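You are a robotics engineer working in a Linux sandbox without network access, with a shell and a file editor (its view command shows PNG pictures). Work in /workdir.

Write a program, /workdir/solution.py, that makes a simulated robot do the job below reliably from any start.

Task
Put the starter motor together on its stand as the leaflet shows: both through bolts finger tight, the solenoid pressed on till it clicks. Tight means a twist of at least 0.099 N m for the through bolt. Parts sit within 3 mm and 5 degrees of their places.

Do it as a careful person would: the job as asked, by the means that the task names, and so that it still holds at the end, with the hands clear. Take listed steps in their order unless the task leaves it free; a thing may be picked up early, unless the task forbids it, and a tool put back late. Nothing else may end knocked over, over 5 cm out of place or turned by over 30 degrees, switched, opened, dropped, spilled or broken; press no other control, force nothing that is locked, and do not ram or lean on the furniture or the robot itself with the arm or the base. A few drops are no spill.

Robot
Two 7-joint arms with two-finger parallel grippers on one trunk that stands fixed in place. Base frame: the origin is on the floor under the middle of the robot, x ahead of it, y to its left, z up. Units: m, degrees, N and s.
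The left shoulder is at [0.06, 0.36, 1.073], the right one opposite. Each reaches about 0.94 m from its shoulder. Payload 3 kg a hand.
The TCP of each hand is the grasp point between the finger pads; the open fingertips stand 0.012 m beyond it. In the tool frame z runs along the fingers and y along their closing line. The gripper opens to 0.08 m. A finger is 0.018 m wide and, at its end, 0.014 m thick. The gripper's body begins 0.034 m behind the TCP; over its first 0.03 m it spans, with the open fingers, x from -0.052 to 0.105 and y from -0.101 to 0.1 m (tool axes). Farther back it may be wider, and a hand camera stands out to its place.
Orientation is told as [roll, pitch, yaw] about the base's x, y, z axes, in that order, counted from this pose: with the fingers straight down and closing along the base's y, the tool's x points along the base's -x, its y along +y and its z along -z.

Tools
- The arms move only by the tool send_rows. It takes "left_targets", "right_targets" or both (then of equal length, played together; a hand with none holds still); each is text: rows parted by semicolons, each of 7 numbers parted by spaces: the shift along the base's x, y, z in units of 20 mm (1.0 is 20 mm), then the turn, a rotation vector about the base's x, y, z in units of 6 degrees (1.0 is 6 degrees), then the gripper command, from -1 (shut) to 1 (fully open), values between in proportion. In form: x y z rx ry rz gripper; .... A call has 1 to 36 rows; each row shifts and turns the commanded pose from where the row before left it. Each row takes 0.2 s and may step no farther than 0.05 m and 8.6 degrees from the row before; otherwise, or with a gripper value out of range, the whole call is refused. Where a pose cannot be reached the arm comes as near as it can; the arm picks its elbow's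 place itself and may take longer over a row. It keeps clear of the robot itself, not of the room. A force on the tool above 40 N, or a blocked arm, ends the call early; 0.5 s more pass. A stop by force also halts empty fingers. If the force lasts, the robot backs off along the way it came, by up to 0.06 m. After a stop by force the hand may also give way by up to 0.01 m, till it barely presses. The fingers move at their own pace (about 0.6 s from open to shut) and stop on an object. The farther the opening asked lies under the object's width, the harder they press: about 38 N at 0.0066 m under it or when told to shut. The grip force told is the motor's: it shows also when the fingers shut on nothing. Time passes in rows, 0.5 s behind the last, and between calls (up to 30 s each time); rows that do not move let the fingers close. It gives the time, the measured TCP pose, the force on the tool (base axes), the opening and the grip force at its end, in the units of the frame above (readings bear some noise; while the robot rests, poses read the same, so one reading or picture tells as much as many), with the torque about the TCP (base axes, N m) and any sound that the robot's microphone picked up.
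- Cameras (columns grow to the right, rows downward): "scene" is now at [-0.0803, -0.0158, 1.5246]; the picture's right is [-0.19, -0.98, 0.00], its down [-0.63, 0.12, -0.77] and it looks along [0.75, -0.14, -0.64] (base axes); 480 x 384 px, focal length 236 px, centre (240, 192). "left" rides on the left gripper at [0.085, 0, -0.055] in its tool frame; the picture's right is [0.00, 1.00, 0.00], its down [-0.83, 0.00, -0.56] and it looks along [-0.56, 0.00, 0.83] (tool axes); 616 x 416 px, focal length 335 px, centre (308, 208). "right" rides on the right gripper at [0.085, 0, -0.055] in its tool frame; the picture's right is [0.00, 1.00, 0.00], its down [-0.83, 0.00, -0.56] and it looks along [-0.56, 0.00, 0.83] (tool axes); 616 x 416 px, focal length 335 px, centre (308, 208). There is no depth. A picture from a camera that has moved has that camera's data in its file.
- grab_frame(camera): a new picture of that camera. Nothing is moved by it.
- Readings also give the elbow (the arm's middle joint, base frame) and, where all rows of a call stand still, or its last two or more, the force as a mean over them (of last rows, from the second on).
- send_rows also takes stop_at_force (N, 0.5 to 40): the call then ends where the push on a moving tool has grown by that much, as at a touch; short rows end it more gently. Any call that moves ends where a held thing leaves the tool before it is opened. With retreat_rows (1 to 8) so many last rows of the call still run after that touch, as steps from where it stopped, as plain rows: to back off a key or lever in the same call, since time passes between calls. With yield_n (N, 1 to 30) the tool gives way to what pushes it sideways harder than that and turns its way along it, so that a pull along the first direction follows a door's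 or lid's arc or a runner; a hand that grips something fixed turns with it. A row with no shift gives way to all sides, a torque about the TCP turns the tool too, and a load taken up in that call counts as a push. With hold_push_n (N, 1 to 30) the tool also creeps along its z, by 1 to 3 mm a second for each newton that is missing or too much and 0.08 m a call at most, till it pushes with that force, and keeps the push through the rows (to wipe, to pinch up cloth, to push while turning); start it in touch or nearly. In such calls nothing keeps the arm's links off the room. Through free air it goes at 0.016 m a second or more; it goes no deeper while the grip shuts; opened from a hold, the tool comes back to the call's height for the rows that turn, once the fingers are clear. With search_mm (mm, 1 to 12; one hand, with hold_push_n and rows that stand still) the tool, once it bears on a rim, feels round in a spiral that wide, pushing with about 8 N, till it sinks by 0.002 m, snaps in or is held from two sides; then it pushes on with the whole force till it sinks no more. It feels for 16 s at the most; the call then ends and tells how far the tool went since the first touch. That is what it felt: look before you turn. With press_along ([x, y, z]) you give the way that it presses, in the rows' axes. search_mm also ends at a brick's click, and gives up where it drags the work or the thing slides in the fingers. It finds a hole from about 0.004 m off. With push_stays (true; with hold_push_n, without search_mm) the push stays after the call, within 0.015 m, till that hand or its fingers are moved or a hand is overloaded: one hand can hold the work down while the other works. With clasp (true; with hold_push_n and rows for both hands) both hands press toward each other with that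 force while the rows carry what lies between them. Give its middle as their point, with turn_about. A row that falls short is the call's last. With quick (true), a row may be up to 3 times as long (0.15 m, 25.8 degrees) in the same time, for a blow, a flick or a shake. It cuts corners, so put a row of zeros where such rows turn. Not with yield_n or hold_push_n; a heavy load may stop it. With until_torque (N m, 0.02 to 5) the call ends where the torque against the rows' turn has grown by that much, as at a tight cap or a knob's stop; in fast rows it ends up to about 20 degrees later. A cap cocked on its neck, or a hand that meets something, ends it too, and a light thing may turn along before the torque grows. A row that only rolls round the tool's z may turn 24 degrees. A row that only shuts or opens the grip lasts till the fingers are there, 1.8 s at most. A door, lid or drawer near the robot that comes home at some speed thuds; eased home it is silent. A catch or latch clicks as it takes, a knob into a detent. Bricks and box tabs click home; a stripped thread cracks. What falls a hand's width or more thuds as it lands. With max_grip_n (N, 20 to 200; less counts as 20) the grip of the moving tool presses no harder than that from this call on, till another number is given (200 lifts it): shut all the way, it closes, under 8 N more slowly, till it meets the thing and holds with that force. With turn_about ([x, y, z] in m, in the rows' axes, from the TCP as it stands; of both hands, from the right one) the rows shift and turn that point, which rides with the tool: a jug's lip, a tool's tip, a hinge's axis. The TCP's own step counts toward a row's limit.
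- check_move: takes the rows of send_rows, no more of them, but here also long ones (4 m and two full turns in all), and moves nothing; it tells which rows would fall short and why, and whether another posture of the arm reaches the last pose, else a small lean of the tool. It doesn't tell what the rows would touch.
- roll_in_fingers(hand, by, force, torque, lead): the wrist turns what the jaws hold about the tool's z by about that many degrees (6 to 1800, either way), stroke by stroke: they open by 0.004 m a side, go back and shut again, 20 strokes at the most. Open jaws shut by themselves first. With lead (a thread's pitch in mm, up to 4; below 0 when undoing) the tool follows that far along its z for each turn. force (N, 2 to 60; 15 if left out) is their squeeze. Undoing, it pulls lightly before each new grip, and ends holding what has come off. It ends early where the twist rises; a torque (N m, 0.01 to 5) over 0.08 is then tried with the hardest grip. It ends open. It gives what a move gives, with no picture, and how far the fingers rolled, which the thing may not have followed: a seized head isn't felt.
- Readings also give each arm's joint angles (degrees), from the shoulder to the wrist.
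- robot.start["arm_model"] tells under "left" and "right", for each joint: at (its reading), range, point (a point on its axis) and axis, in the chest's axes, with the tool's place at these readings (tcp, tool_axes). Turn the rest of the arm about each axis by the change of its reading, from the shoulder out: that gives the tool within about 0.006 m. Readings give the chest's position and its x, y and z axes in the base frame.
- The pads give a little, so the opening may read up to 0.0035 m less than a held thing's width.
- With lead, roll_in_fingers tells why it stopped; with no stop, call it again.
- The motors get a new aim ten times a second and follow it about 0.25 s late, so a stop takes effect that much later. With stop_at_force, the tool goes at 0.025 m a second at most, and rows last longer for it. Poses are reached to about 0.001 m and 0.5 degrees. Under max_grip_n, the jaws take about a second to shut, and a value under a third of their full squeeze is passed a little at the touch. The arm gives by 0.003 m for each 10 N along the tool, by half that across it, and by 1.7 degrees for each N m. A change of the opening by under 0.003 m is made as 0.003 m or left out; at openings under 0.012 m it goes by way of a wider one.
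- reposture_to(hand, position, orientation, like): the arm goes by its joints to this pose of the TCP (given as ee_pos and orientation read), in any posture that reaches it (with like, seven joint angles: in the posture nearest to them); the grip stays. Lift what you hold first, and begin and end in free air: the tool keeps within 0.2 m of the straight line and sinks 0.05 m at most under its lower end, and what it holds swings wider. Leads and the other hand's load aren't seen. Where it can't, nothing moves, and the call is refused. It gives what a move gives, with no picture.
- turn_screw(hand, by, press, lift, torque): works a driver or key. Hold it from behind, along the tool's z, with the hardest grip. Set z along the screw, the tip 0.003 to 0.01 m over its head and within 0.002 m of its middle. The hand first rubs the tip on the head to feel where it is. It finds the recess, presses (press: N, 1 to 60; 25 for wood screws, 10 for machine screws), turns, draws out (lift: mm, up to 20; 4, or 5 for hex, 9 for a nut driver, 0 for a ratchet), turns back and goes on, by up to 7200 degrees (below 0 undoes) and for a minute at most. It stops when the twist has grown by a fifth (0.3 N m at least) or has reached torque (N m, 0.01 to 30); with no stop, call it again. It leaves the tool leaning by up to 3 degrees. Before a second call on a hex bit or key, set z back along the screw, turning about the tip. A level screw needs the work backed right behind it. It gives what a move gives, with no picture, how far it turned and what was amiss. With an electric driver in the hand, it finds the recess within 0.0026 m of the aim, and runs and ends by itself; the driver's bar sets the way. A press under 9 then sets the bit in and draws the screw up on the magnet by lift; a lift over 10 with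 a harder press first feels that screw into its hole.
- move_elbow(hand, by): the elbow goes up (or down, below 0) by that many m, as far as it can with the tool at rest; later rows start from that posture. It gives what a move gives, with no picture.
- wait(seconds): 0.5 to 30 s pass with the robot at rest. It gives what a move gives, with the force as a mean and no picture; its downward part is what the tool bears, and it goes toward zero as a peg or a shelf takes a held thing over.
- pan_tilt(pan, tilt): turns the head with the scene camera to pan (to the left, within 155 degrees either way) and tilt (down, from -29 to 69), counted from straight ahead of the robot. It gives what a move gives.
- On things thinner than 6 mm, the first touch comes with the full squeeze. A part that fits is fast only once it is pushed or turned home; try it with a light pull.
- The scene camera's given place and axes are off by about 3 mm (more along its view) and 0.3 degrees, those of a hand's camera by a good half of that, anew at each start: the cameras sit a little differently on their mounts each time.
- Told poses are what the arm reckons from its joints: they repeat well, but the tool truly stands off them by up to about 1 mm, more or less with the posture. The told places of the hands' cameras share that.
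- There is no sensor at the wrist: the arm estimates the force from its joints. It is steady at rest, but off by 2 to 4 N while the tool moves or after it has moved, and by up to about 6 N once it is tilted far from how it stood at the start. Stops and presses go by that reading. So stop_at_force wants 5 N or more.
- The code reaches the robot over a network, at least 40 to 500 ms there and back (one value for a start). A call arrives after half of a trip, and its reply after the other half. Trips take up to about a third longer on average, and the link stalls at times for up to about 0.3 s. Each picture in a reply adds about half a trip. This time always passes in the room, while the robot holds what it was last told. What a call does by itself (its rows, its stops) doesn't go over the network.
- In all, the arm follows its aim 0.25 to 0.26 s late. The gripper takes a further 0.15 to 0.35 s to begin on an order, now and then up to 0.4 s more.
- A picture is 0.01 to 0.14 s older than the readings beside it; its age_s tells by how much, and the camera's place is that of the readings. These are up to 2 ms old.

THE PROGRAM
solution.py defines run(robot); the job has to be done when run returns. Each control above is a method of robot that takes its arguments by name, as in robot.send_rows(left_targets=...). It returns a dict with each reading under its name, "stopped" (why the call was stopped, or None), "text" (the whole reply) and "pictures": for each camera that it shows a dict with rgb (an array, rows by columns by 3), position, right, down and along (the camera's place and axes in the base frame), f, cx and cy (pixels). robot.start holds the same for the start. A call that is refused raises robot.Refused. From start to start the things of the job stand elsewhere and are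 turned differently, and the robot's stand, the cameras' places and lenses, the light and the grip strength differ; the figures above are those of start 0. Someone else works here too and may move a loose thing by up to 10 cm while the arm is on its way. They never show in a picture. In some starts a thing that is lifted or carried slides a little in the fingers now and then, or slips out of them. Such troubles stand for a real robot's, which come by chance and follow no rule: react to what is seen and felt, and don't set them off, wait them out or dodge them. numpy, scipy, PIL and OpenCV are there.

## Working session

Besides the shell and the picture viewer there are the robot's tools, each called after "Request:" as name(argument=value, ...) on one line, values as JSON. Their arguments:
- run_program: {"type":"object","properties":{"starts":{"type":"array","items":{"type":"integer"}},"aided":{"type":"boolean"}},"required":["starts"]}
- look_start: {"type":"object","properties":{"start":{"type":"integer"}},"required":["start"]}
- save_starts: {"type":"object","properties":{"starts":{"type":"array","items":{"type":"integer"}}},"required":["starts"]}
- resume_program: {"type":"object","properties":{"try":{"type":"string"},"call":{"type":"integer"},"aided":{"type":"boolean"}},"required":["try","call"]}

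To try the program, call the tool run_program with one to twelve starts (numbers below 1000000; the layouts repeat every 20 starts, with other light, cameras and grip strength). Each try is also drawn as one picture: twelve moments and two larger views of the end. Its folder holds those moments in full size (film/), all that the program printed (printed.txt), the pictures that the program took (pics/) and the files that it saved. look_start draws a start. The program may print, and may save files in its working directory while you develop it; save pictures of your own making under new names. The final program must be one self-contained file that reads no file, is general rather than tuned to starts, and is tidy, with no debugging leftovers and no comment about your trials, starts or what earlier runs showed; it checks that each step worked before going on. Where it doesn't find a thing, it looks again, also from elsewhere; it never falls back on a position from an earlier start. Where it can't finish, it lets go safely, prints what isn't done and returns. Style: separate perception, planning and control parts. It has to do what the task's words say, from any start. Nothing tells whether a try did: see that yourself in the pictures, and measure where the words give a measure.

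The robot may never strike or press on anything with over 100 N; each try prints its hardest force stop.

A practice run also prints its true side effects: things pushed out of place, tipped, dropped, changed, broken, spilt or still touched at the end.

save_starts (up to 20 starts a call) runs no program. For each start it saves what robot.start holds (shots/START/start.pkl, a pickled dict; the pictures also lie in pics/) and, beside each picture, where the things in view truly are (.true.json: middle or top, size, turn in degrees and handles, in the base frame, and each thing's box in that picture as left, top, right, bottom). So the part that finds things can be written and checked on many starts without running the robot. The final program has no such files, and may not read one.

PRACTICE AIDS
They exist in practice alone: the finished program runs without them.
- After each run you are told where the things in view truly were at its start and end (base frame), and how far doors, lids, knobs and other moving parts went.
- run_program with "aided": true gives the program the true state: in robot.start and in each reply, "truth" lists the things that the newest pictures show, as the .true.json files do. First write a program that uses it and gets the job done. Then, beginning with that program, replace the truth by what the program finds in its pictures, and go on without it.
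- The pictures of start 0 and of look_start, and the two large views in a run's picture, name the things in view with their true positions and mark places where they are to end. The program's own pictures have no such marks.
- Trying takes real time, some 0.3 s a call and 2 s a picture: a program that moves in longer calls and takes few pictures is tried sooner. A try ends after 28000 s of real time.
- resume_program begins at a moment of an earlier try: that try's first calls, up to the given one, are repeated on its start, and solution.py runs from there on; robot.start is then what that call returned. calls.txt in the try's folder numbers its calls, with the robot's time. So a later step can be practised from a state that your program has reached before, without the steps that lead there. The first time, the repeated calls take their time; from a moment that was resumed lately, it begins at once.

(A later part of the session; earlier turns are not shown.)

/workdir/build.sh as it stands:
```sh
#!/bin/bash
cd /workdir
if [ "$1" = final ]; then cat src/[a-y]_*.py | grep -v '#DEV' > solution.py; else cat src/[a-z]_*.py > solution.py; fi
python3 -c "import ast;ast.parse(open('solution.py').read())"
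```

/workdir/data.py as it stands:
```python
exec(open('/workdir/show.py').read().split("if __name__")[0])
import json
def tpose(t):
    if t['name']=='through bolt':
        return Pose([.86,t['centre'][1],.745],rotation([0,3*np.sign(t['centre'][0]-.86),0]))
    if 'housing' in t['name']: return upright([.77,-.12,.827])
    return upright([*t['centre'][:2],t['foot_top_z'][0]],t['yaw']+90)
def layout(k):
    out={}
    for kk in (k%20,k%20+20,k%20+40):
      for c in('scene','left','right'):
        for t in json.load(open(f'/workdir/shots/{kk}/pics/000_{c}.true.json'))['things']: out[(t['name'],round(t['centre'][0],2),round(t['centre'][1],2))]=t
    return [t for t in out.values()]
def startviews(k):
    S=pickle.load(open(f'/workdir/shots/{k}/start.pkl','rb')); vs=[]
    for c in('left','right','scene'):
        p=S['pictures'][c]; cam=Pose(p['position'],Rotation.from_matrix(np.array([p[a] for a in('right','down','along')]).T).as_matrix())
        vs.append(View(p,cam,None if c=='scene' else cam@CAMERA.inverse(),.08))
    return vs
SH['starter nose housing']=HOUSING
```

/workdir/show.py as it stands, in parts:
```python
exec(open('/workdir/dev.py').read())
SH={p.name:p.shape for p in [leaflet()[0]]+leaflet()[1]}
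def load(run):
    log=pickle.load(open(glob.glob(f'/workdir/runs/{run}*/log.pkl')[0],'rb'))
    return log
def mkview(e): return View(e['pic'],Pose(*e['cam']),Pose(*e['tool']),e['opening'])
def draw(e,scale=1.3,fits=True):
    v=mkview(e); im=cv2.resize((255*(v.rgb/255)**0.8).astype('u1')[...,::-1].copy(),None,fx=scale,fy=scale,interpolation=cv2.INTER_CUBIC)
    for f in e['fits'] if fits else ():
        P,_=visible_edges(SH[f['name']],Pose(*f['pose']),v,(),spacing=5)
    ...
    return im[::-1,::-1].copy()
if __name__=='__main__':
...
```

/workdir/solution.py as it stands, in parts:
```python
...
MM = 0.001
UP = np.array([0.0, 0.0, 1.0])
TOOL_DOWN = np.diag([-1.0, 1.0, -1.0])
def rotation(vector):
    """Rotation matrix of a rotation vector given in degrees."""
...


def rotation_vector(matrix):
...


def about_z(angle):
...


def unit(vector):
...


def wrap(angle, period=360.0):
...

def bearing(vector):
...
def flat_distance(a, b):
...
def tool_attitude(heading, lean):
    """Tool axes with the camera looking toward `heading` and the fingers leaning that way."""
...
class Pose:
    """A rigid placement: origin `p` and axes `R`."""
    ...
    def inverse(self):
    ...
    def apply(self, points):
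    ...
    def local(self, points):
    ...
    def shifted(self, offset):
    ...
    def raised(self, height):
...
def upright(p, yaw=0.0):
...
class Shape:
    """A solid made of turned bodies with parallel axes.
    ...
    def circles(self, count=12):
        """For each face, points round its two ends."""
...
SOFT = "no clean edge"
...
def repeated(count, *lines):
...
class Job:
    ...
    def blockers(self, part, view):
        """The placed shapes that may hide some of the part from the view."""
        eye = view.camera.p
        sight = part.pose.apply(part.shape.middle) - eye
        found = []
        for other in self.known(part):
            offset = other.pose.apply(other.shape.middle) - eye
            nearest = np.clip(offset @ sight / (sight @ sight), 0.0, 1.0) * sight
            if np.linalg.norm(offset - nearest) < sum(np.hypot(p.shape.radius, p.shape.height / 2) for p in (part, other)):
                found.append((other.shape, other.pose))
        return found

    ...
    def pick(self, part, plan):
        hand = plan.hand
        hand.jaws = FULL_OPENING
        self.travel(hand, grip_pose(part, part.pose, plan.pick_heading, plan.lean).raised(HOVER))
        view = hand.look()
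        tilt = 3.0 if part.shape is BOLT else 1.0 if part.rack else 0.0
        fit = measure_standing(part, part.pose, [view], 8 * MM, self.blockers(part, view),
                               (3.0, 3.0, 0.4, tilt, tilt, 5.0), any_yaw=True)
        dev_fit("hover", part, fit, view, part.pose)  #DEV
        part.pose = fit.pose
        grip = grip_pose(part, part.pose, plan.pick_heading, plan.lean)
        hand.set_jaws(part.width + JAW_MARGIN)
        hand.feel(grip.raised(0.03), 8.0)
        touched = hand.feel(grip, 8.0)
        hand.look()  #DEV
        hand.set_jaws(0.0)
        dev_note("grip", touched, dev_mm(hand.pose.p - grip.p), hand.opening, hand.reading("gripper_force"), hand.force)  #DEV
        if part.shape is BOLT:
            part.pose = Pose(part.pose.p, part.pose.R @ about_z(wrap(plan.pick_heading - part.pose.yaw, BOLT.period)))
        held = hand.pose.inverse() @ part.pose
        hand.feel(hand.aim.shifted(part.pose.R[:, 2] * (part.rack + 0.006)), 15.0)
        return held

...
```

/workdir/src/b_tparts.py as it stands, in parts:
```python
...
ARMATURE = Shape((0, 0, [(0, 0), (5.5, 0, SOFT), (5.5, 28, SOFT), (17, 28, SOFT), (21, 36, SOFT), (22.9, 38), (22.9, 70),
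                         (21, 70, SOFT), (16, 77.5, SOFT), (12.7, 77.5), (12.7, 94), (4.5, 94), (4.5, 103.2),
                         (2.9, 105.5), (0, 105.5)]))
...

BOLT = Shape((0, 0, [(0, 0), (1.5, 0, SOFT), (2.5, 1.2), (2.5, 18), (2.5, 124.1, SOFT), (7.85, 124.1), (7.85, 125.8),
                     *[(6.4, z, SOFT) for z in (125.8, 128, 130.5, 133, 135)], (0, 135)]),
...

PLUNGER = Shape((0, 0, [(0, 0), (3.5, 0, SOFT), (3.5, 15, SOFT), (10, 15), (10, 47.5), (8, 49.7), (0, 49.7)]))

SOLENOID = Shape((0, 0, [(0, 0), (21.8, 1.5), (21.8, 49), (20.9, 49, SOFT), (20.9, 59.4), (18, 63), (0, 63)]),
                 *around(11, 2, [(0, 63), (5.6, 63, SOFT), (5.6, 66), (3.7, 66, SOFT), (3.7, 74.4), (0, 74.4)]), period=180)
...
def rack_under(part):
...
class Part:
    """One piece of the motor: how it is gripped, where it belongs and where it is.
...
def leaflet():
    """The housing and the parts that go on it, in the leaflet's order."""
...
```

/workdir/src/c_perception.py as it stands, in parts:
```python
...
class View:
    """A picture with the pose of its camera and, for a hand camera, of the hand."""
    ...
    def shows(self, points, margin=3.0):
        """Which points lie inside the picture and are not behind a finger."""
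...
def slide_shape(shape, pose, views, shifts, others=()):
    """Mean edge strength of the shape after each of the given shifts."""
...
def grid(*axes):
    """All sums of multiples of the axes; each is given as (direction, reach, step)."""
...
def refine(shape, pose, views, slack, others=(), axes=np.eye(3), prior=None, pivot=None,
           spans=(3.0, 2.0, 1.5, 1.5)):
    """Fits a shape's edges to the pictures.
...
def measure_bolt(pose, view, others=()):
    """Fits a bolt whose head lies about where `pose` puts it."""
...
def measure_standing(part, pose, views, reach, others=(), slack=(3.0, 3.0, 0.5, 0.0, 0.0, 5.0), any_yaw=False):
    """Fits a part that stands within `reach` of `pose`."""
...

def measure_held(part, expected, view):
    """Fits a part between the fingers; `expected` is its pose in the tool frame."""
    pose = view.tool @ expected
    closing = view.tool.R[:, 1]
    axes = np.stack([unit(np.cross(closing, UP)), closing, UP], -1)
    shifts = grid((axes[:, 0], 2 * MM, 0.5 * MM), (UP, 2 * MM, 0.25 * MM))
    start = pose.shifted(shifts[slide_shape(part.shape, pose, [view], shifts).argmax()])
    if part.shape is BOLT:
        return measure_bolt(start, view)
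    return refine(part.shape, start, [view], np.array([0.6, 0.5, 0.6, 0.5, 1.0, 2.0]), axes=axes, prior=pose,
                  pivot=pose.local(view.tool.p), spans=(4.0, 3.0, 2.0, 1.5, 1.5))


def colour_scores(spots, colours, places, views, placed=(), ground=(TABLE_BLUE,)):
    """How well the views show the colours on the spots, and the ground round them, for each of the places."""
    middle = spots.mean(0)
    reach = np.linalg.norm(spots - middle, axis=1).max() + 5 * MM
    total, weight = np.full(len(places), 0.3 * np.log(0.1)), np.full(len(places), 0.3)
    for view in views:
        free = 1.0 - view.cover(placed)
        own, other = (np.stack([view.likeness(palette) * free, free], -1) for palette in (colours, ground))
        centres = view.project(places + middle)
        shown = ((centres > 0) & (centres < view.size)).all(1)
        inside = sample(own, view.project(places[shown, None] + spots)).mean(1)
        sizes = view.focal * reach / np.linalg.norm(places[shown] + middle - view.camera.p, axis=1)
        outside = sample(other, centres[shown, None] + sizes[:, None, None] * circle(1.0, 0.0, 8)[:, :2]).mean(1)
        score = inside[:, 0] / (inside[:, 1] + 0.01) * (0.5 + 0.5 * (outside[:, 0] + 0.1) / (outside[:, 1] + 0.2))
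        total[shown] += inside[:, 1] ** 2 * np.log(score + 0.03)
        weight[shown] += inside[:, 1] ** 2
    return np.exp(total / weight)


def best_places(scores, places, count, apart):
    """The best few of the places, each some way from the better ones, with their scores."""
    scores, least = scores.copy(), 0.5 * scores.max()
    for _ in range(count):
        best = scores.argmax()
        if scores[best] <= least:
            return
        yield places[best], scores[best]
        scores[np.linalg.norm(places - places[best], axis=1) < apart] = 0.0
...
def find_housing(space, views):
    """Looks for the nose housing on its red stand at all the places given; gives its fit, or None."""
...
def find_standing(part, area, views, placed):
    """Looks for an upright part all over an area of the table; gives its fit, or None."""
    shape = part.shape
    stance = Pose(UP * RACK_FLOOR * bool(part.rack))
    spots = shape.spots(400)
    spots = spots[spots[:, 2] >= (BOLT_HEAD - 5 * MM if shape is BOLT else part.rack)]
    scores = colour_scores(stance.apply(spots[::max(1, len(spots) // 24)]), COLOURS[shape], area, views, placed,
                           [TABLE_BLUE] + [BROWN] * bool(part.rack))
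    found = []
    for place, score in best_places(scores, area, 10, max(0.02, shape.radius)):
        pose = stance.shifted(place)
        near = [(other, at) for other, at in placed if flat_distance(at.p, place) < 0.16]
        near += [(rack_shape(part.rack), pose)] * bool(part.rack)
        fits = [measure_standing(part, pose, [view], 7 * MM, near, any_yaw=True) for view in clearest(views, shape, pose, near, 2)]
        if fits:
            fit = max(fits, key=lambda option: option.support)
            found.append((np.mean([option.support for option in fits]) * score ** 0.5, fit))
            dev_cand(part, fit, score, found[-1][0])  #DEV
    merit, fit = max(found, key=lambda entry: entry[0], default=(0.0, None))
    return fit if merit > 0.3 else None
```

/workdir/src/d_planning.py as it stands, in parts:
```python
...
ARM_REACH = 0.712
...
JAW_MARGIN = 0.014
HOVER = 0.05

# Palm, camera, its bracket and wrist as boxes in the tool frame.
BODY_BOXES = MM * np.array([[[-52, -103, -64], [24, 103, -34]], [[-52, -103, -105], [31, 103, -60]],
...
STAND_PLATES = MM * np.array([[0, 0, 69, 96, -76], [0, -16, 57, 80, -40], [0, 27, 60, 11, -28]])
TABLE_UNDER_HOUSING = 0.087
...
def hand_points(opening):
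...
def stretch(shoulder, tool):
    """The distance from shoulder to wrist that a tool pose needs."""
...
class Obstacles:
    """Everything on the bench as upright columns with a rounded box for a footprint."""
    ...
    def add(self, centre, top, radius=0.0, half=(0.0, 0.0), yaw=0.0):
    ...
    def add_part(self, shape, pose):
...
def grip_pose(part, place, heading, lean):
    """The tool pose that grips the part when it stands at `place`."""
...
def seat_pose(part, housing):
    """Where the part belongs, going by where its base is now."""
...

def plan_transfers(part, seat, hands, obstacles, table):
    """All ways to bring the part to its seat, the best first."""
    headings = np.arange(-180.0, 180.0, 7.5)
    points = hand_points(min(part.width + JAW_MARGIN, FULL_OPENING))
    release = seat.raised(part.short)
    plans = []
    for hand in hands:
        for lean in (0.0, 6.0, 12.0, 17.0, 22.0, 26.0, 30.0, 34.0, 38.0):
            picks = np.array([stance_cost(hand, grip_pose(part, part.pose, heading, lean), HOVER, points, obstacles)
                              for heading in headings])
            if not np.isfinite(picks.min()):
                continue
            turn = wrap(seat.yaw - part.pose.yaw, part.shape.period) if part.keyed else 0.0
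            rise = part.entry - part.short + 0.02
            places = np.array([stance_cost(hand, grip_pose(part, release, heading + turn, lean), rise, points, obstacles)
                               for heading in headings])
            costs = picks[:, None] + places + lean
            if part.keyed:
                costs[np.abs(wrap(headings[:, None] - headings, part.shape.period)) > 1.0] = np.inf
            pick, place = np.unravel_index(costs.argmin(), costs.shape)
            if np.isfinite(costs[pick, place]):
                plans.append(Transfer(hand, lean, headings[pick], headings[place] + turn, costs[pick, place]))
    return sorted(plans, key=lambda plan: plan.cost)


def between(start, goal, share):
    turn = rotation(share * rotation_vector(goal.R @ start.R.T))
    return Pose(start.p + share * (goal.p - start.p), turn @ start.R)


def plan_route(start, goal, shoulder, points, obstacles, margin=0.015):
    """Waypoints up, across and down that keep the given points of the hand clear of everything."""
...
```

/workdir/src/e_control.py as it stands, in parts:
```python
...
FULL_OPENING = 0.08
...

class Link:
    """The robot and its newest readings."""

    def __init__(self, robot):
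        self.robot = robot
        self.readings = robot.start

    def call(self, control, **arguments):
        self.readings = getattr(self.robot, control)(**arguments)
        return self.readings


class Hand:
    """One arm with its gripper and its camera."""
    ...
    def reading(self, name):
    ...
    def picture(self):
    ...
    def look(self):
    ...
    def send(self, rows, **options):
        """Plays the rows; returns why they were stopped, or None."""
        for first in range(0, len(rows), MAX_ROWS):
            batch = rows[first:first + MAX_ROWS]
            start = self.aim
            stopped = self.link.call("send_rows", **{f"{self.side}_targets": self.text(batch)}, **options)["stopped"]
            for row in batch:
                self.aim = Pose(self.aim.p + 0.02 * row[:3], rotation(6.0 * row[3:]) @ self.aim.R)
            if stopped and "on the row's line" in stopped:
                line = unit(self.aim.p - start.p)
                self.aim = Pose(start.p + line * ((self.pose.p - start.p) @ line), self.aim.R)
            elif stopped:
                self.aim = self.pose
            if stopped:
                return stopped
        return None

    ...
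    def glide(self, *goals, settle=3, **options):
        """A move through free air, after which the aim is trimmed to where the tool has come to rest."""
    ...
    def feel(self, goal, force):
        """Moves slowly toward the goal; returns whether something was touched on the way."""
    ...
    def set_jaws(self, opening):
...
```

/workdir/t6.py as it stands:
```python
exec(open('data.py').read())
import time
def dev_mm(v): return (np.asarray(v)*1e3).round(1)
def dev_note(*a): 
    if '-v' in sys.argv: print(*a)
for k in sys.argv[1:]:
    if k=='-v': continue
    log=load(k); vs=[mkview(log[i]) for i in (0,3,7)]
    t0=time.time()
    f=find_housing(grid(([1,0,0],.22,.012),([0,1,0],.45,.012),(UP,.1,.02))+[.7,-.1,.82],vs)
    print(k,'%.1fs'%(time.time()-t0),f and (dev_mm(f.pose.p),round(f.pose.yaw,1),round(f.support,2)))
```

```bash
cd /workdir
grep -n "rolled\|TEXT\|regrip\|press\|TRUTH" runs/015_start1/out.txt | cut -c1-420 | head -50; grep -h "fit" runs/012*/out.txt runs/013*/out.txt runs/015*/out.txt | grep -v hover | awk '{$2="";print}' | cut -c1-130 | grep -E "seated" | sort | head -40
```

```text
14:  TRUTH through bolt [0.813, -0.118, 0.898] [0.831, 0.966] yaw -75.0 tilt 0
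18:  TRUTH through bolt [0.813, -0.118, 0.896] [0.828, 0.964] yaw -77.0 tilt 1
21:regrip False [-0.4  0.3 -0. ] [9.3, 59.5, 20.3, 43.0, -17.9, 79.7, 5.5]
22:   TEXT ['fingers rolled: 1000.0', 'strokes: 7']
23:rolled None 418.0 [-2.6 -2.2 -2.6] -82.1 0.0215 [-3.9  1.8 -0.4]
24:  TRUTH through bolt [0.812, -0.12, 0.893] [0.826, 0.961] yaw 8.0 tilt 0
25:   TEXT ['fingers rolled: 900.0', 'strokes: 6']
26:rolled None 480.4 [-2.6 -2.6 -3.9] -82.9 0.0215 [-1.7  2.2  0.9]
27:  TRUTH through bolt [0.812, -0.12, 0.891] [0.823, 0.958] yaw -173.0 tilt 0
28:   TEXT ['fingers rolled: 436.0', 'strokes: 8']
29:rolled None 547.9 [-2.3 -2.7 -5.3] -49.9 0.021 [-3.4  1.5 -0.7]
30:  TRUTH through bolt [0.812, -0.12, 0.889] [0.822, 0.957] yaw 100.0 tilt 0
31:   TEXT ['fingers rolled: 8.0', 'strokes: 2']
32:rolled the twist at the wrist rose to the torque asked for 561.6 [-2.4 -2.7 -5.4] -64.00017453301379 0.0215 [-2.4  1.4  0.5]
33:  TRUTH through bolt [0.812, -0.12, 0.889] [0.822, 0.957] yaw 87.0 tilt 0
48:  TRUTH through bolt [0.812, -0.12, 0.889] [0.822, 0.957] yaw 87.0 tilt 0
49:  TRUTH through bolt [0.727, -0.115, 0.899] [0.831, 0.967] yaw -90.0 tilt 5
53:  TRUTH through bolt [0.812, -0.12, 0.889] [0.822, 0.957] yaw 87.0 tilt 0
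54:  TRUTH through bolt [0.725, -0.115, 0.899] [0.831, 0.967] yaw -90.0 tilt 7
57:regrip False [-0.  -0.3  0.4] [13.8, 42.0, 7.8, 70.7, -2.3, 74.7, 0.3]
58:   TEXT ['fingers rolled: 1010.0', 'strokes: 7']
59:rolled None 663.6 [-3.1  2.3  2.8] -90.6966356767618 0.024 [-2.6  1.1  0.2]
60:  TRUTH through bolt [0.812, -0.12, 0.889] [0.822, 0.957] yaw 87.0 tilt 0
61:  TRUTH through bolt [0.725, -0.113, 0.899] [0.83, 0.967] yaw -29.0 tilt 7
62:   TEXT ['fingers rolled: 900.0', 'strokes: 6']
63:rolled None 725.8 [-3.8  3.   2. ] -91.70818885485208 0.0239 [-3.4  0.8 -1. ]
64:  TRUTH through bolt [0.812, -0.12, 0.889] [0.822, 0.957] yaw 86.0 tilt 0
65:  TRUTH through bolt [0.724, -0.113, 0.899] [0.83, 0.967] yaw 154.0 tilt 7
66:   TEXT ['fingers rolled: 900.0', 'strokes: 6']
67:rolled None 788.2 [-2.4  1.4  3.9] -92.15516491361059 0.0234 [-2.7  1.1  1.7]
68:  TRUTH through bolt [0.812, -0.12, 0.889] [0.822, 0.957] yaw 85.0 tilt 0
69:  TRUTH through bolt [0.725, -0.113, 0.899] [0.831, 0.967] yaw -2.0 tilt 7
70:   TEXT ['fingers rolled: 890.0', 'strokes: 6']
71:rolled None 851.2 [-2.3  1.7  4.8] -82.65506369177916 0.0215 [-3.2  0.3 -0.3]
72:  TRUTH through bolt [0.812, -0.12, 0.889] [0.822, 0.957] yaw 86.0 tilt 0
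73:  TRUTH through bolt [0.725, -0.113, 0.899] [0.83, 0.967] yaw -173.0 tilt 7
74:   TEXT ['fingers rolled: 900.0', 'strokes: 6']
75:rolled None 913.3 [-3.1  2.3  5.7] -83.09827782613324 0.021 [-3.2  1.1 -0.5]
76:  TRUTH through bolt [0.812, -0.12, 0.889] [0.822, 0.957] yaw 85.0 tilt 0
77:  TRUTH through bolt [0.724, -0.112, 0.899] [0.831, 0.967] yaw 7.0 tilt 7
90:  TRUTH solenoid plunger [0.77, -0.179, 0.835] [0.81, 0.86] yaw -22.0 tilt 1
93:  TRUTH solenoid plunger [0.77, -0.178, 0.835] [0.81, 0.86] yaw -22.0 tilt 0
105:  TRUTH solenoid [0.771, -0.178, 0.865] [0.827, 0.902] yaw -91.0 tilt 1
107:press 15 None [ 0.2 -0.1  0.2] [-4.   0.4 10.6] 0.0435
108:  TRUTH solenoid [0.771, -0.178, 0.864] [0.827, 0.901] yaw -92.0 tilt 1
109:   TEXT ['heard: snap']
110:press 30 None [-0.3 -0.7 -0.8] [-10.   -0.2  25.3] 0.0435
111:  TRUTH solenoid [0.771, -0.178, 0.863] [0.826, 0.9] yaw -91.0 tilt 0
114:  TRUTH solenoid [0.771, -0.178, 0.863] [0.826, 0.9] yaw -91.0 tilt 0
fit  seated armature moved [-0. 0.4 0.4] [ 0.1 0.1 -0. ] sup 0.64/389 at [ 769.7 -118.8 836.7] yaw -22.8
fit  seated brush holder moved [ 0.4 -0.1 -0.1] [ 0.1 -0. -1. ] sup 0.57/580 at [ 771.6 -119.2 916.3] yaw -1.0
fit  seated end cover moved [-0.8 -0.1 0.3] [ 0.1 -0.1 0.1] sup 0.82/607 at [ 772. -118.5 924.1] yaw 0.2
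fit  seated field yoke moved [-0. -0. 1.5] [ 0. 0.2 -0. ] sup 0.83/402 at [ 772. -118.4 853.5] yaw -10.1
fit  seated gear cover moved [ 0.4 -0.3 -0.3] [ 0.1 -0.1 -0. ] sup 0.75/1003 at [ 769.9 -119.5 846.1] yaw -21.5
fit  seated pinion drive moved [0.2 0.1 0.1] [ 0.3 -0.2 0. ] sup 0.72/238 at [ 770.8 -119.1 779.6] yaw 20.3
fit  seated planet carrier moved [0.3 0.1 0.4] [-0.1 -0. 0.4] sup 0.65/105 at [ 770.4 -119.6 757.9] yaw 0.5
fit  seated planet gear moved [ 0.2 0.8 -0.4] [ 0.1 -0.1 0. ] sup 0.42/93 at [ 787.3 -117.5 834.9] yaw 51.0
fit  seated planet gear moved [-0. 0.5 0. ] [-0. 0. -0.] sup 0.43/52 at [ 762.3 -106.4 835.3] yaw 3.2
fit  seated planet gear moved [0.2 0.5 0.2] [ 0. -0. -0.] sup 0.49/78 at [ 766. -130.2 835.6] yaw 5.8
fit  seated ring gear moved [0.5 0. 0.2] [ 0.2 -0.3 -0. ] sup 0.78/348 at [ 771.5 -119.8 827. ] yaw -36.2
fit  seated solenoid moved [-0.1 -1. 0.1] [-0.3 -0.1 0.8] sup 0.70/441 at [ 771.2 -178.3 827.1] yaw 0.9
fit  seated solenoid moved [-0.3 -0.8 -0.7] [-0. -0.1 2. ] sup 0.59/553 at [ 771.4 -178.7 826.1] yaw 2.3
fit  seated solenoid plunger moved [-0.2 0.5 -1. ] [-0.8 0.1 0. ] sup 0.67/124 at [ 770.9 -177.4 811.1] yaw 90.1
fit  seated solenoid plunger moved [-0.4 0.3 0. ] [-0.3 0.2 -0. ] sup 0.73/153 at [ 771. -178.1 811. ] yaw 67.6
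fit  seated through bolt moved [-1.5 1.5 -0.5] [-0.1 -0.1 0. ] sup 0.33/99 at [ 733.1 -120.1 822.1] yaw 7.4
fit  seated through bolt moved [-7.4 1.7 0.4] [0.7 7.6 0.9] sup 0.51/167 at [ 718.7 -113.6 829.3] yaw 0.8
fit  seated through bolt moved [1. 0.6 0.1] [-0.3 -0.1 -1.8] sup 0.71/86 at [ 814.6 -118. 828.2] yaw 13.4
fit  seated through bolt moved [1.3 0.1 0. ] [-0.1 -0.1 -0. ] sup 0.35/48 at [ 814.7 -118.4 822.7] yaw -0.4grep: runs/012*/out.txt: No such file or directory
```

```bash
cd /workdir; python3 - <<'EOF'
s=open('src/c_perception.py').read()
old=s[s.index('def measure_held('):s.index('def colour_scores')]
new='''def measure_held(part, expected, view):
    """Fits a part between the fingers; `expected` is its pose in the tool frame, from which it may have slid."""
    shape, pose = part.shape, view.tool @ expected
    closing = view.tool.R[:, 1]
    axes = np.stack([unit(np.cross(closing, UP)), closing, UP], -1)
    pivot = pose.local(view.tool.p)

    def fitted(start, prior):
        if shape is BOLT:
            return measure_bolt(start, view)
        return refine(shape, start, [view], np.array([0.6, 0.5, 0.6, 0.5, 1.0, 2.0]), axes=axes, prior=prior,
                      pivot=pivot, spans=(4.0, 3.0, 2.0, 1.5, 1.5))

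    shifts = grid((axes[:, 0], 2 * MM, 0.5 * MM), (UP, 2 * MM, 0.25 * MM))
    fit = fitted(pose.shifted(shifts[slide_shape(shape, pose, [view], shifts).argmax()]), pose)
    shifts = grid((axes[:, 0], 6 * MM, 0.6 * MM), (UP, 7 * MM, 0.4 * MM)) - 3 * MM * UP
    starts = []
    for angle in np.arange(-15.0, 15.1, 3.0):
        swung = Pose(view.tool.p, rotation(closing * angle) @ pose.R) @ Pose(-pivot)
        strengths = slide_shape(shape, swung, [view], shifts)
        starts.append((strengths.max(), swung.shifted(shifts[strengths.argmax()])))
    slid = max((fitted(start, start) for _, start in sorted(starts, key=lambda entry: -entry[0])[:3]),
               key=lambda option: option.support)
    dev_note("   slid?", round(fit.support, 2), round(slid.support, 2), dev_mm(slid.pose.apply(pivot) - fit.pose.apply(pivot)), rotation_vector(slid.pose.R @ fit.pose.R.T).round(1))  #DEV
    return slid if slid.support > fit.support + 0.06 else fit


def measure_seated(shape, seat, heights, view, others):
    """Fits a part that sits on the axis of `seat`, between the two heights over it."""
    shifts = grid(([1, 0, 0], MM, 0.5 * MM), ([0, 1, 0], MM, 0.5 * MM), (UP, np.ptp(heights) / 2, 0.4 * MM))
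    shifts += UP * np.mean(heights)
    strengths = slide_shape(shape, seat, [view], shifts, others) - 30 * np.hypot(shifts[:, 0], shifts[:, 1])
    return refine(shape, seat.shifted(shifts[strengths.argmax()]), [view], np.array([0.7, 0.7, 1.5, 0.7, 0.7, 3.0]), others)


def measure_head(seat, view, others):
    """Fits the head of a bolt that hangs in its ear; `seat` is the bolt's pose when tight."""
    options = [measure_seated(BOLT_HEAD_ONLY, upright(seat.p, yaw), (-3 * MM, 12 * MM), view, others) for yaw in (0, 15, 30, 45)]
    return max(options, key=lambda option: option.support)


'''
s=s.replace(old,new)
s=s.replace('merit > 0.3 else','merit > 0.28 else')
open('src/c_perception.py','w').write(s)

s=open('src/b_tparts.py').read()
old=s[s.index('BOLT = Shape('):s.index('PLUNGER = Shape')]
new='''HEAD_PROFILE = [(7.85, 124.1), (7.85, 125.8), *[(6.4, z, SOFT) for z in (125.8, 128, 130.5, 133, 135)], (0, 135)]
HEXAGON = repeated(6, [(-3.75, 6.5, 135), (3.75, 6.5, 135)], [(7.5, 0, 127), (7.5, 0, 134)])
BOLT = Shape((0, 0, [(0, 0), (1.5, 0, SOFT), (2.5, 1.2), (2.5, 18), (2.5, 124.1, SOFT), *HEAD_PROFILE]),
             lines=HEXAGON, period=60)
BOLT_HEAD_ONLY = Shape((0, 0, [(0, 124.1), *HEAD_PROFILE]), lines=HEXAGON, period=60)
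BOLT_HEAD, BOLT_THREAD = 130 * MM, 18 * MM
THREAD_PITCH, THREAD_TRAVEL = 1.0 * MM, 5.1 * MM

'''
s=s.replace(old,new)
open('src/b_tparts.py','w').write(s)

s=open('src/d_planning.py').read()
s=s.replace('''def between(''','''def stand_lookouts(wide):
    """Tool poses high over the bench, from which to look for the stand."""
    places = [(0.56, y, 1.13) for y in (0.4, 0.1, -0.2, -0.5)] if wide else [(0.6, y, 1.06) for y in (0.12, -0.1, -0.32)]
    return [Pose(place, tool_attitude(0.0, -10.0)) for place in places]


def bench_lookouts(housing, wide):
    """Tool poses from which to look for parts; the wide ones look from the sides and farther out."""
    if wide:
        stances = [(0.6, 0.42, 0), (0.56, 0.2, 0), (0.74, 0.3, -50), (0.58, -0.05, 0), (0.76, -0.3, 50), (0.56, -0.3, 0),
                   (0.66, -0.45, 0)]
    else:
        stances = [(0.62, 0.22, 0), (0.72, 0.22, 0), (0.72, 0.0, 0), (0.62, 0.0, 0), (0.62, -0.22, 0), (0.72, -0.22, 0)]
    return [lookout(housing, x, housing.p[1] + y, heading) for x, y, heading in stances]


def lookout(housing, x, y, heading=0.0):
    return Pose([x, y, housing.p[2] - TABLE_UNDER_HOUSING + LOOKOUT_HEIGHT], tool_attitude(heading, -15.0))


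def between(''')
s=s.replace('HOVER = 0.05\n','HOVER = 0.05\nLOOKOUT_HEIGHT = 0.24\n')
open('src/d_planning.py','w').write(s)

s=open('src/e_control.py').read()
s=s.replace('''class Link:
    """The robot and its newest readings."""

    def __init__(self, robot):
        self.robot = robot
        self.readings = robot.start

    def call(self, control, **arguments):
        self.readings = getattr(self.robot, control)(**arguments)
        return self.readings
''','''class Setback(Exception):
    """A step went wrong in a way that a fresh attempt may mend."""


class Dropped(Setback):
    """The held part has left the fingers."""


class Link:
    """The robot, its newest readings and the sounds that it has heard."""

    def __init__(self, robot):
        self.robot = robot
        self.readings = robot.start
        self.sounds = []

    def call(self, control, **arguments):
        self.readings = getattr(self.robot, control)(**arguments)
        self.sounds += [line for line in self.readings["text"].splitlines() if line.startswith("heard")]
        return self.readings
''')
s=s.replace('''            if stopped:
                return stopped
        return None
''','''            if stopped and "left the tool" in stopped:
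                raise Dropped("it slipped out of the fingers")
            if stopped:
                return stopped
        return None
''')
s+='''
    def press_down(self, force):
        self.send([np.zeros(6)] * 12, hold_push_n=force, press_along=[0, 0, -1])
        self.aim = self.pose

    def roll(self, angle, torque):
        """Turns what lies between the jaws clockwise; returns whether the torque was reached, and the angle rolled."""
        reply = self.link.call("roll_in_fingers", hand=self.side, by=float(angle), force=15, torque=torque,
                               lead=THREAD_PITCH / MM)
        self.aim, self.jaws = self.pose, self.opening
        dev_note("rolled", angle, reply["stopped"], reply["time_s"], {k: v for k, v in reply.items() if "roll" in k})  #DEV
        return "rose to the torque" in (reply["stopped"] or ""), reply.get("fingers rolled", angle)
'''
open('src/e_control.py','w').write(s)
EOF
cat > src/f_job.py <<'EOF'


# =============================================================================
# The job
# =============================================================================

GOOD_FIT = 0.42
TOUCH = 8.0
BOLT_TORQUE = 0.15


class Unfinished(Exception):
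    """The job cannot be taken any further."""


class Bench:
    """What is known of the things on the bench."""

    def __init__(self):
        self.housing, self.parts = leaflet()
        self.racks = []

    @property
    def table(self):
        return self.housing.pose.p[2] - TABLE_UNDER_HOUSING

    def known(self, without=None):
        return [part for part in (self.housing, *self.parts, *self.racks) if part.pose is not None and part is not without]

    def missing(self):
        """The parts whose place is unknown, those that are easiest to tell first."""
        return sorted((part for part in self.parts if part.pose is None),
                      key=lambda part: (bool(part.rack) and part.shape is not ARMATURE, -part.shape.radius))

    def obstacles(self, without=None):
        obstacles = Obstacles()
        if self.housing.pose is None:
            obstacles.add((0.0, 0.0), 0.0, half=(2.0, 2.0))
            return obstacles
        obstacles.add((0.0, 0.0), self.table, half=(2.0, 2.0))
        for x, y, half_x, half_y, top in STAND_PLATES:
            centre = self.housing.pose.apply([x, y, top])
            obstacles.add(centre, centre[2], half=(half_x, half_y), yaw=self.housing.pose.yaw)
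        for part in self.known(without):
            obstacles.add_part(part.shape, part.pose)
        return obstacles

    def blockers(self, part, view):
        """The placed shapes that may hide some of the part from the view."""
        eye = view.camera.p
        sight = part.pose.apply(part.shape.middle) - eye
        found = []
        for other in self.known(part):
            offset = other.pose.apply(other.shape.middle) - eye
            nearest = np.clip(offset @ sight / (sight @ sight), 0.0, 1.0) * sight
            if np.linalg.norm(offset - nearest) < sum(np.hypot(p.shape.radius, p.shape.height / 2) for p in (part, other)):
                found.append((other.shape, other.pose))
        return found

    def search(self, views):
        """Looks for the missing parts in the views."""
        area = grid(([1, 0, 0], 0.23, 0.004), ([0, 1, 0], 0.56, 0.004)) + [0.71, self.housing.pose.p[1], self.table]
        for part in self.missing():
            placed = [(other.shape, other.pose) for other in self.known() if other not in self.racks]
            fit = find_standing(part, area, views, placed)
            dev_found(part, fit)  #DEV
            if fit:
                part.pose = fit.pose
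                if part.rack:
                    self.racks.append(rack_under(part))

    def audit(self, view):
        """Forgets the loose parts that the view should show but does not; returns whether there were any."""
        gone = False
        for part in self.known():
            if part.installed or part.rack or not view.shows(part.pose.apply(part.shape.circles(6).reshape(-1, 3))).all():
                continue
            fit = measure_standing(part, part.pose, [view], 4 * MM, self.blockers(part, view))
            if fit.points > 30 and fit.support < 0.36:
                dev_fit("GONE", part, fit, view, part.pose)  #DEV
                part.pose, gone = None, True
        return gone

    def remeasure(self, part, view):
        """Updates the pose of an installed part as this view shows it."""
        fit = measure_standing(part, part.pose, [view], 4 * MM, self.blockers(part, view), (2.0, 2.0, 0.7, 0.2, 0.2, 2.0))
        dev_fit("base", part, fit, view, part.pose)  #DEV
        if fit.support > GOOD_FIT:
            part.pose = fit.pose
        return fit.support > GOOD_FIT


@dataclass
class Load:
    """A part in a hand: its pose in the tool frame, and the pose from which it was taken."""
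    hand: Hand
    part: Part
    held: Pose
    origin: Pose

    def tool_for(self, pose):
        return pose @ self.held.inverse()


class Job:
    def __init__(self, robot):
        self.link = Link(robot)
        self.hands = [Hand(self.link, side) for side in ("left", "right")]
        self.bench = Bench()
        self.load = None

    # ---- Moving about -------------------------------------------------------

    def travel(self, hand, goal):
        """Takes a hand, with what it carries, to the goal clear of everything known."""
        points, load = hand_points(max(hand.opening, hand.jaws)), self.load if self.load and self.load.hand is hand else None
        if load:
            points = np.concatenate([points, load.held.apply(load.part.shape.circles().reshape(-1, 3))])
        route = plan_route(hand.aim, goal, hand.shoulder, points, self.bench.obstacles(load and load.part),
                           0.015 if load else 0.03)
        if hand.glide(*route):
            raise Setback("the hand was stopped on its way")

    def go_over(self, hand, goal):
        """Takes an empty hand straight up to the goal's height and then to the goal."""
        if hand.aim.p[2] < goal.p[2] - 0.03:
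            hand.glide(hand.aim.raised(min(goal.p[2] - hand.aim.p[2], 0.12)), settle=0)
        hand.jaws = FULL_OPENING
        self.travel(hand, goal)

    def park(self, hand):
        rest = Pose([0.5, 0.45 * np.sign(hand.shoulder[1]), 1.05], TOOL_DOWN)
        if np.linalg.norm(hand.aim.p - rest.p) > 0.02:
            self.go_over(hand, rest)

    def make_room(self, hand):
        self.park(self.hands[hand is self.hands[0]])

    # ---- Looking ------------------------------------------------------------

    def look_from(self, tool, hand=None):
        if hand is None or stretch(hand.shoulder, tool) > ARM_REACH:
            hand = min(self.hands, key=lambda option: stretch(option.shoulder, tool))
        self.make_room(hand)
        self.go_over(hand, tool)
        return hand.look()

    def find_stand(self):
        space = grid(([1, 0, 0], 0.22, 0.012), ([0, 1, 0], 0.45, 0.012), (UP, 0.1, 0.02)) + [0.7, -0.1, 0.82]
        views = []
        for wide in (False, True):
            views += [self.look_from(tool) for tool in stand_lookouts(wide)]
            fit = find_housing(space, views)
            if fit:
                self.bench.housing.pose = fit.pose
                return
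        raise Unfinished("the nose housing was not found")

    def survey(self):
        """Looks over the bench till all parts are found, or all lookouts have been tried."""
        for wide in (False, True):
            if self.bench.missing():
                views = [self.look_from(tool) for tool in bench_lookouts(self.bench.housing.pose, wide)]
                self.bench.audit(views[-1])
                self.bench.search(views)

    # ---- Taking and putting -------------------------------------------------

    def choose(self, part):
        housing = self.bench.housing
        plans = plan_transfers(part, seat_pose(part, housing), self.hands, self.bench.obstacles(part))
        if not plans:
            raise Unfinished(f"no hand can bring the {part.name} to its seat")
        dev_note("plan", plans[0].hand.side, plans[0].lean, plans[0].pick_heading, round(plans[0].place_heading), round(plans[0].cost))  #DEV
        return plans[0]

    def approach(self, part, plan):
        """Brings the hand over the part, and makes sure that it and its neighbours still stand where they stood."""
        hand, bench = plan.hand, self.bench
        midway = (part.pose.p[1] + bench.housing.pose.p[1]) / 2
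        if bench.audit(self.look_from(lookout(bench.housing.pose, 0.63, midway), hand)):
            raise Setback("something has been moved")
        self.make_room(hand)
        self.go_over(hand, grip_pose(part, part.pose, plan.pick_heading, plan.lean).raised(HOVER))
        view = hand.look()
        tilt = 3.0 if part.shape is BOLT else 1.0 if part.rack else 0.0
        fit = measure_standing(part, part.pose, [view], 8 * MM, bench.blockers(part, view),
                               (3.0, 3.0, 0.4, tilt, tilt, 5.0), any_yaw=True)
        dev_fit("hover", part, fit, view, part.pose)  #DEV
        part.pose = fit.pose if fit.support > GOOD_FIT else None
        if bench.audit(view) or part.pose is None:
            raise Setback("something has been moved")

    def pick(self, part, plan):
        hand = plan.hand
        grip = grip_pose(part, part.pose, plan.pick_heading, plan.lean)
        hand.set_jaws(part.width + JAW_MARGIN)
        if hand.feel(grip.raised(0.03), TOUCH) or hand.feel(grip, TOUCH):
            part.pose = None
            raise Setback("the fingers met something on their way down")
        hand.set_jaws(0.0)
        dev_note("grip", dev_mm(hand.pose.p - grip.p), hand.opening, hand.reading("gripper_force"), hand.force)  #DEV
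        if abs(hand.opening - part.width) > 3.5 * MM:
            part.pose = None
            raise Setback("the jaws did not close on it")
        if part.shape is BOLT:
            part.pose = Pose(part.pose.p, part.pose.R @ about_z(wrap(plan.pick_heading - part.pose.yaw, BOLT.period)))
        self.load = Load(hand, part, hand.pose.inverse() @ part.pose, part.pose)
        if hand.feel(hand.aim.shifted(part.pose.R[:, 2] * (part.rack + 0.006)), 15.0):
            raise Setback("it does not come free")

    def sight_load(self):
        """Measures how the part sits in the fingers; returns the view."""
        load = self.load
        view = load.hand.look()
        fit = measure_held(load.part, load.held, view)
        dev_fit("held", load.part, fit, view, view.tool @ load.held)  #DEV
        if load.hand.opening < load.part.width / 2:
            raise Dropped("the fingers are empty")
        if fit.support < GOOD_FIT:
            raise Setback("it sits askew in the fingers")
        load.part.pose, load.held = fit.pose, view.tool.inverse() @ fit.pose
        return view

    def aim_at_seat(self, part, view):
        """The pose in which the held part is to end, from its base as the view shows it."""
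        bench = self.bench
        if not bench.remeasure(part.base, view):
            dev_note("BASE NOT SEEN")  #DEV
        seat = seat_pose(part, bench.housing)
        turn = wrap(seat.yaw - part.pose.yaw, part.shape.period) if part.keyed else 0.0
        return upright(seat.p, part.pose.yaw + turn)

    def lower(self, plan):
        """Brings the held part down to where it is let go; returns the pose of its seat."""
        load, hand, part = self.load, self.load.hand, self.load.part
        above = seat_pose(part, self.bench.housing).raised(max(part.entry + 0.02, part.short + 0.045))
        self.travel(hand, grip_pose(part, above, plan.place_heading, plan.lean))
        for _ in range(3):
            seat = self.aim_at_seat(part, self.sight_load())
            for _ in range(3):
                goal = load.tool_for(seat.raised(part.entry + 0.004))
                hand.glide(goal, step=0.015)
                self.sight_load()
                if np.linalg.norm(part.pose.p - seat.raised(part.entry + 0.004).p) < 0.8 * MM:
                    break
            goal = load.tool_for(seat.raised(part.short))
            touched = hand.feel(goal.raised(0.0 if part.short else -0.006), TOUCH)
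            height = hand.pose.p[2] - goal.p[2]
            dev_note("down", touched, dev_mm(hand.pose.p - goal.p), hand.force, hand.opening)  #DEV
            dev_truth(self, part)  #DEV
            if touched != bool(part.short) and abs(height) < 2.0 * MM:
                return seat
            hand.look()  #DEV
            hand.feel(load.tool_for(seat.raised(above.p[2] - seat.p[2])), 15.0)
        raise Setback("it does not go into its seat")

    def let_go(self, pose):
        """Opens the fingers on the part, which is then taken to be at the pose, and lifts the hand off."""
        load, self.load = self.load, None
        load.part.pose = pose
        load.hand.set_jaws(load.hand.opening + 0.01)
        load.hand.glide(load.hand.aim.raised(HOVER), step=0.02)

    def put_back(self):
        """Stands the held part where it was taken from."""
        load = self.load
        goal = load.tool_for(load.origin)
        self.travel(load.hand, goal.shifted(load.origin.R[:, 2] * (load.part.rack + 0.015)))
        load.hand.feel(goal.shifted(load.origin.R[:, 2] * -0.01), TOUCH)
        self.let_go(load.origin)

    def snap_on(self):
        for _ in range(3):
            if any("snap" in sound for sound in self.link.sounds):
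                return
            self.load.hand.press_down(30)
        raise Setback("it does not click")

    def check_seated(self, part, hand):
        view, seat = hand.look(), part.pose
        others = self.bench.blockers(part, view)
        if part.shape is BOLT:
            fit = measure_head(seat.raised(-THREAD_TRAVEL), view, others)
        else:
            fit = measure_seated(part.shape, seat, (-3 * MM, part.short + 4 * MM), view, others)
        dev_fit("seated", part, fit, view, seat)  #DEV
        dev_truth(self, part)  #DEV
        if fit.support < 0.3 or abs(fit.pose.p[2] - seat.p[2]) > 2.5 * MM:
            dev_note("NOT SEATED?")  #DEV
        part.pose = upright(fit.pose.p, fit.pose.yaw) if part.shape is not BOLT else seat

    def recover(self, setback):
        """Gets both hands empty and free after a setback."""
        try:
            if self.load and not isinstance(setback, Dropped):
                self.put_back()
        except Dropped:
            pass
        if self.load:
            self.load.part.pose, self.load = None, None
        for hand in self.hands:
            if hand.aim.p[2] < self.bench.table + LOOKOUT_HEIGHT - 0.02:
                hand.set_jaws(max(hand.opening + 0.01, hand.jaws))
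                hand.feel(hand.aim.raised(HOVER), 15.0)

    def install(self, part):
        for _ in range(6):
            dev_note("=====", part.name, self.link.readings["time_s"])  #DEV
            try:
                self.survey()
                if part.pose is None:
                    raise Unfinished(f"the {part.name} was not found")
                plan = self.choose(part)
                self.approach(part, plan)
                self.pick(part, plan)
                self.link.sounds.clear()
                seat = self.lower(plan)
                if part.shape is SOLENOID:
                    self.snap_on()
                self.let_go(seat)
                self.check_seated(part, plan.hand)
                part.installed = True
                return
            except Setback as setback:
                print(f"{part.name}: {setback}; trying again")
                dev_setback(self, part)  #DEV
                self.recover(setback)
        raise Unfinished(f"the {part.name} could not be put in")

    # ---- The through bolts --------------------------------------------------

    def turn_bolt(self, bolt):
        """Turns a bolt some way in, a little only once its head nears the ear; returns whether it stood tight."""
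        hand = min(self.hands, key=lambda option: flat_distance(option.shoulder, bolt.pose.p))
        heading = bearing(bolt.pose.p - hand.shoulder)
        self.make_room(hand)
        hand.jaws = 0.05
        self.travel(hand, grip_pose(bolt, bolt.pose, heading, 0.0).raised(0.04))
        view = hand.look()
        self.bench.remeasure(bolt.base, view)
        home = seat_pose(bolt, self.bench.housing).raised(-THREAD_TRAVEL)
        fit = measure_head(home, view, self.bench.blockers(bolt, view))
        dev_fit("head", bolt, fit, view, home)  #DEV
        bolt.pose = upright(fit.pose.apply(UP * BOLT_HEAD) - UP * BOLT_HEAD)
        gap = bolt.pose.p[2] - home.p[2]
        grip = grip_pose(bolt, bolt.pose, heading, 0.0)
        hand.set_jaws(bolt.width + JAW_MARGIN)
        if hand.feel(grip, TOUCH):
            dev_note("TOUCHED BOLT")  #DEV
        tight, rolled = hand.roll(np.clip((gap - 0.6 * MM) / THREAD_PITCH * 360, 180, 900), BOLT_TORQUE)
        dev_note("drift", dev_mm(hand.pose.p - grip.p))  #DEV
        hand.glide(hand.aim.raised(0.04))
        dev_truth(self, bolt, bolt.base)  #DEV
        return tight, rolled

    def tighten(self, bolts):
        """Screws the bolts down by turns, so that the end cover stays level, till both stand tight."""
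        settled = 0
        for turn in range(20):
            tight, rolled = self.turn_bolt(bolts[turn % 2])
            settled = 0 if not tight else settled + 1 if abs(rolled) < 45 else 1
            if settled == 2:
                return
        raise Unfinished("the through bolts did not get tight")

    # ---- The whole job ------------------------------------------------------

    def assemble(self):
        if self.bench.housing.pose is None:  #DEV
            self.find_stand()
        bolts = [part for part in self.bench.parts if part.shape is BOLT]
        for part in self.bench.parts:
            dev_snap(self)  #DEV
            if not part.installed:
                self.install(part)
            if part is bolts[-1]:
                dev_snap(self)  #DEV
                self.tighten(bolts)


def run(robot):
    job = Job(robot)
    try:
        job.assemble()
        print("The starter motor is assembled.")
    except (Unfinished, Setback, robot.Refused) as trouble:
        print(f"Stopped: {trouble}.")
        print("Not in place:", ", ".join(part.name for part in job.bench.parts if not part.installed) or "nothing")
    for hand in job.hands:
        job.park(hand)
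EOF
sed -i 's/def plan_transfers(part, seat, hands, obstacles, table):/def plan_transfers(part, seat, hands, obstacles):/' src/d_planning.py
cat > src/z_dev.py <<'EOF'


import pickle, time, traceback
DEV = dict(log=[], n=0, truth={}, ims=[], snaps={}, T=[])
_out = open('out.txt', 'w')
_print = print
def print(*a): _print(*a, file=_out, flush=True)
def dev_note(*a): print(*a)
def dev_cand(*a): pass
def dev_mm(v): return (np.asarray(v) * 1e3).round(1)
def dev_found(part, fit): print('  found', part.name, fit and (dev_mm(fit.pose.p), round(fit.pose.tilt), round(fit.support, 2)))
def dev_view(hand, view, picture):
    DEV['log'].append(dict(side=hand.side, pic={k: v for k, v in picture.items() if k in ('rgb', 'f', 'cx', 'cy')}, tool=(view.tool.p, view.tool.R),
                           cam=(view.camera.p, view.camera.R), opening=view.opening, fits=[], truth=list(DEV.get('last', [])), call=DEV['n']))
    view.index = len(DEV['log']) - 1
def dev_fit(tag, part, fit, view, before):
    c = part.shape.middle if part.shape is not BOLT or tag == 'held' else UP * .13
    print('  fit', view.index, tag, part.name, 'moved', dev_mm(fit.pose.apply(c) - before.apply(c)), rotation_vector(fit.pose.R @ before.R.T).round(1),
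          'sup %.2f/%d' % (fit.support, fit.points), 'at', dev_mm(fit.pose.p), 'yaw %.1f' % fit.pose.yaw)
    DEV['log'][view.index]['fits'].append(dict(tag=tag, name=part.name, pose=(fit.pose.p, fit.pose.R), before=(before.p, before.R), support=fit.support))
def dev_truth(job, *parts, everywhere=False):
    for t in DEV.get('last', []):
        if t['name'] in [p.name for p in parts] and (everywhere or flat_distance(t['centre'], (.77, -.13)) < .07): print('  TRUTH', t['name'], t['centre'], t['foot_top_z'], 'yaw', t['yaw'], 'tilt', t['tilt'])
def dev_setback(job, part):
    print('SETBACK at call', DEV['n'], [(h.side, dev_mm(h.pose.p), h.opening) for h in job.hands]); dev_truth(job, part, everywhere=True)
_call = Link.call
def _logged(self, control, **a):
    r = _call(self, control, **a)
    ex = [l for l in r['text'].split('\n') if l.split(':')[0] not in self.robot.start and 'joints allow' not in l and 'mean force' not in l and 'as much as was asked' not in l and 'stops so far' not in l]
    if ex: print('   TEXT', ex)
    DEV['last'] = r.get('truth', [])
    return r
Link.call = _logged
class Counted:
    def __init__(self, robot): self._r = robot; self.start = robot.start; self.Refused = robot.Refused
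    def __getattr__(self, name):
        def f(**a):
            DEV['n'] += 1
            return getattr(self._r, name)(**a)
        return f
def dev_snap(job):
    P = lambda p: None if p is None else (p.p, p.R); b = job.bench
    DEV['snaps'][DEV['n']] = dict(parts=[(P(p.pose), p.installed, p.rack) for p in (b.housing, *b.parts)], racks=[(r.pose.p, r.shape.height) for r in b.racks],
        hands=[(P(h.aim), h.jaws, list(h.mounts), list(h.camera_offsets)) for h in job.hands])
    print('SNAP at call', DEV['n'], 'real %.0f' % (time.time() - DEV['t0']))
_init = Job.__init__
def _resumed(job, robot):
    import base64
    S, call, model = pickle.loads(base64.b64decode(DEV_RESUME))
    robot.start = dict(robot.start, arm_model=model); robot.start['pictures'] = dict.fromkeys(('left', 'right'))
    told = Hand.told_tool; Hand.told_tool = lambda *a: None
    _init(job, robot); Hand.told_tool = told; b = job.bench
    for p, (pose, inst, rack) in zip((b.housing, *b.parts), S['parts']): p.pose, p.installed, p.rack = pose and Pose(*pose), inst, rack
    b.racks = [rack_under(Part('', None, rack=h, pose=upright(p))) for p, h in S['racks']]
    for h, (aim, jaws, mounts, offs) in zip(job.hands, S['hands']): h.aim, h.jaws, h.mounts, h.camera_offsets = Pose(*aim), jaws, mounts, offs
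    DEV['n'] = call
DEV_RESUME = None
_run = run
def run(robot):
    DEV['t0'] = time.time()
    if DEV_RESUME: Job.__init__ = _resumed
    try: _run(Counted(robot))
    except Exception: print(traceback.format_exc())
    for e in DEV['log']: e['pic']['rgb'] = cv2.imencode('.png', np.asarray(e['pic']['rgb']))[1]
    pickle.dump(DEV['log'], open('log.pkl', 'wb')); pickle.dump(DEV['snaps'], open('snaps.pkl', 'wb'))
    print('END real %.0f' % (time.time() - DEV['t0']), 'calls', DEV['n'], 'views', len(DEV['log']))
EOF
python3 - <<'EOF'
s=open('/workdir/show.py').read()
s=s.replace("def mkview(e): return View(e['pic'],","def mkview(e):\n    if e['pic']['rgb'].ndim<3: e['pic']['rgb']=cv2.imdecode(e['pic']['rgb'],1)\n    return View(e['pic'],")
open('/workdir/show.py','w').write(s)
EOF
./build.sh; python3 -m pyflakes solution.py 2>&1 | head; df -h /workdir | tail -1; du -sh runs
```

```text
python3.13: No module named pyflakes
/dev/vda        252G  2.2G   80G   3% /
547M	runs
```

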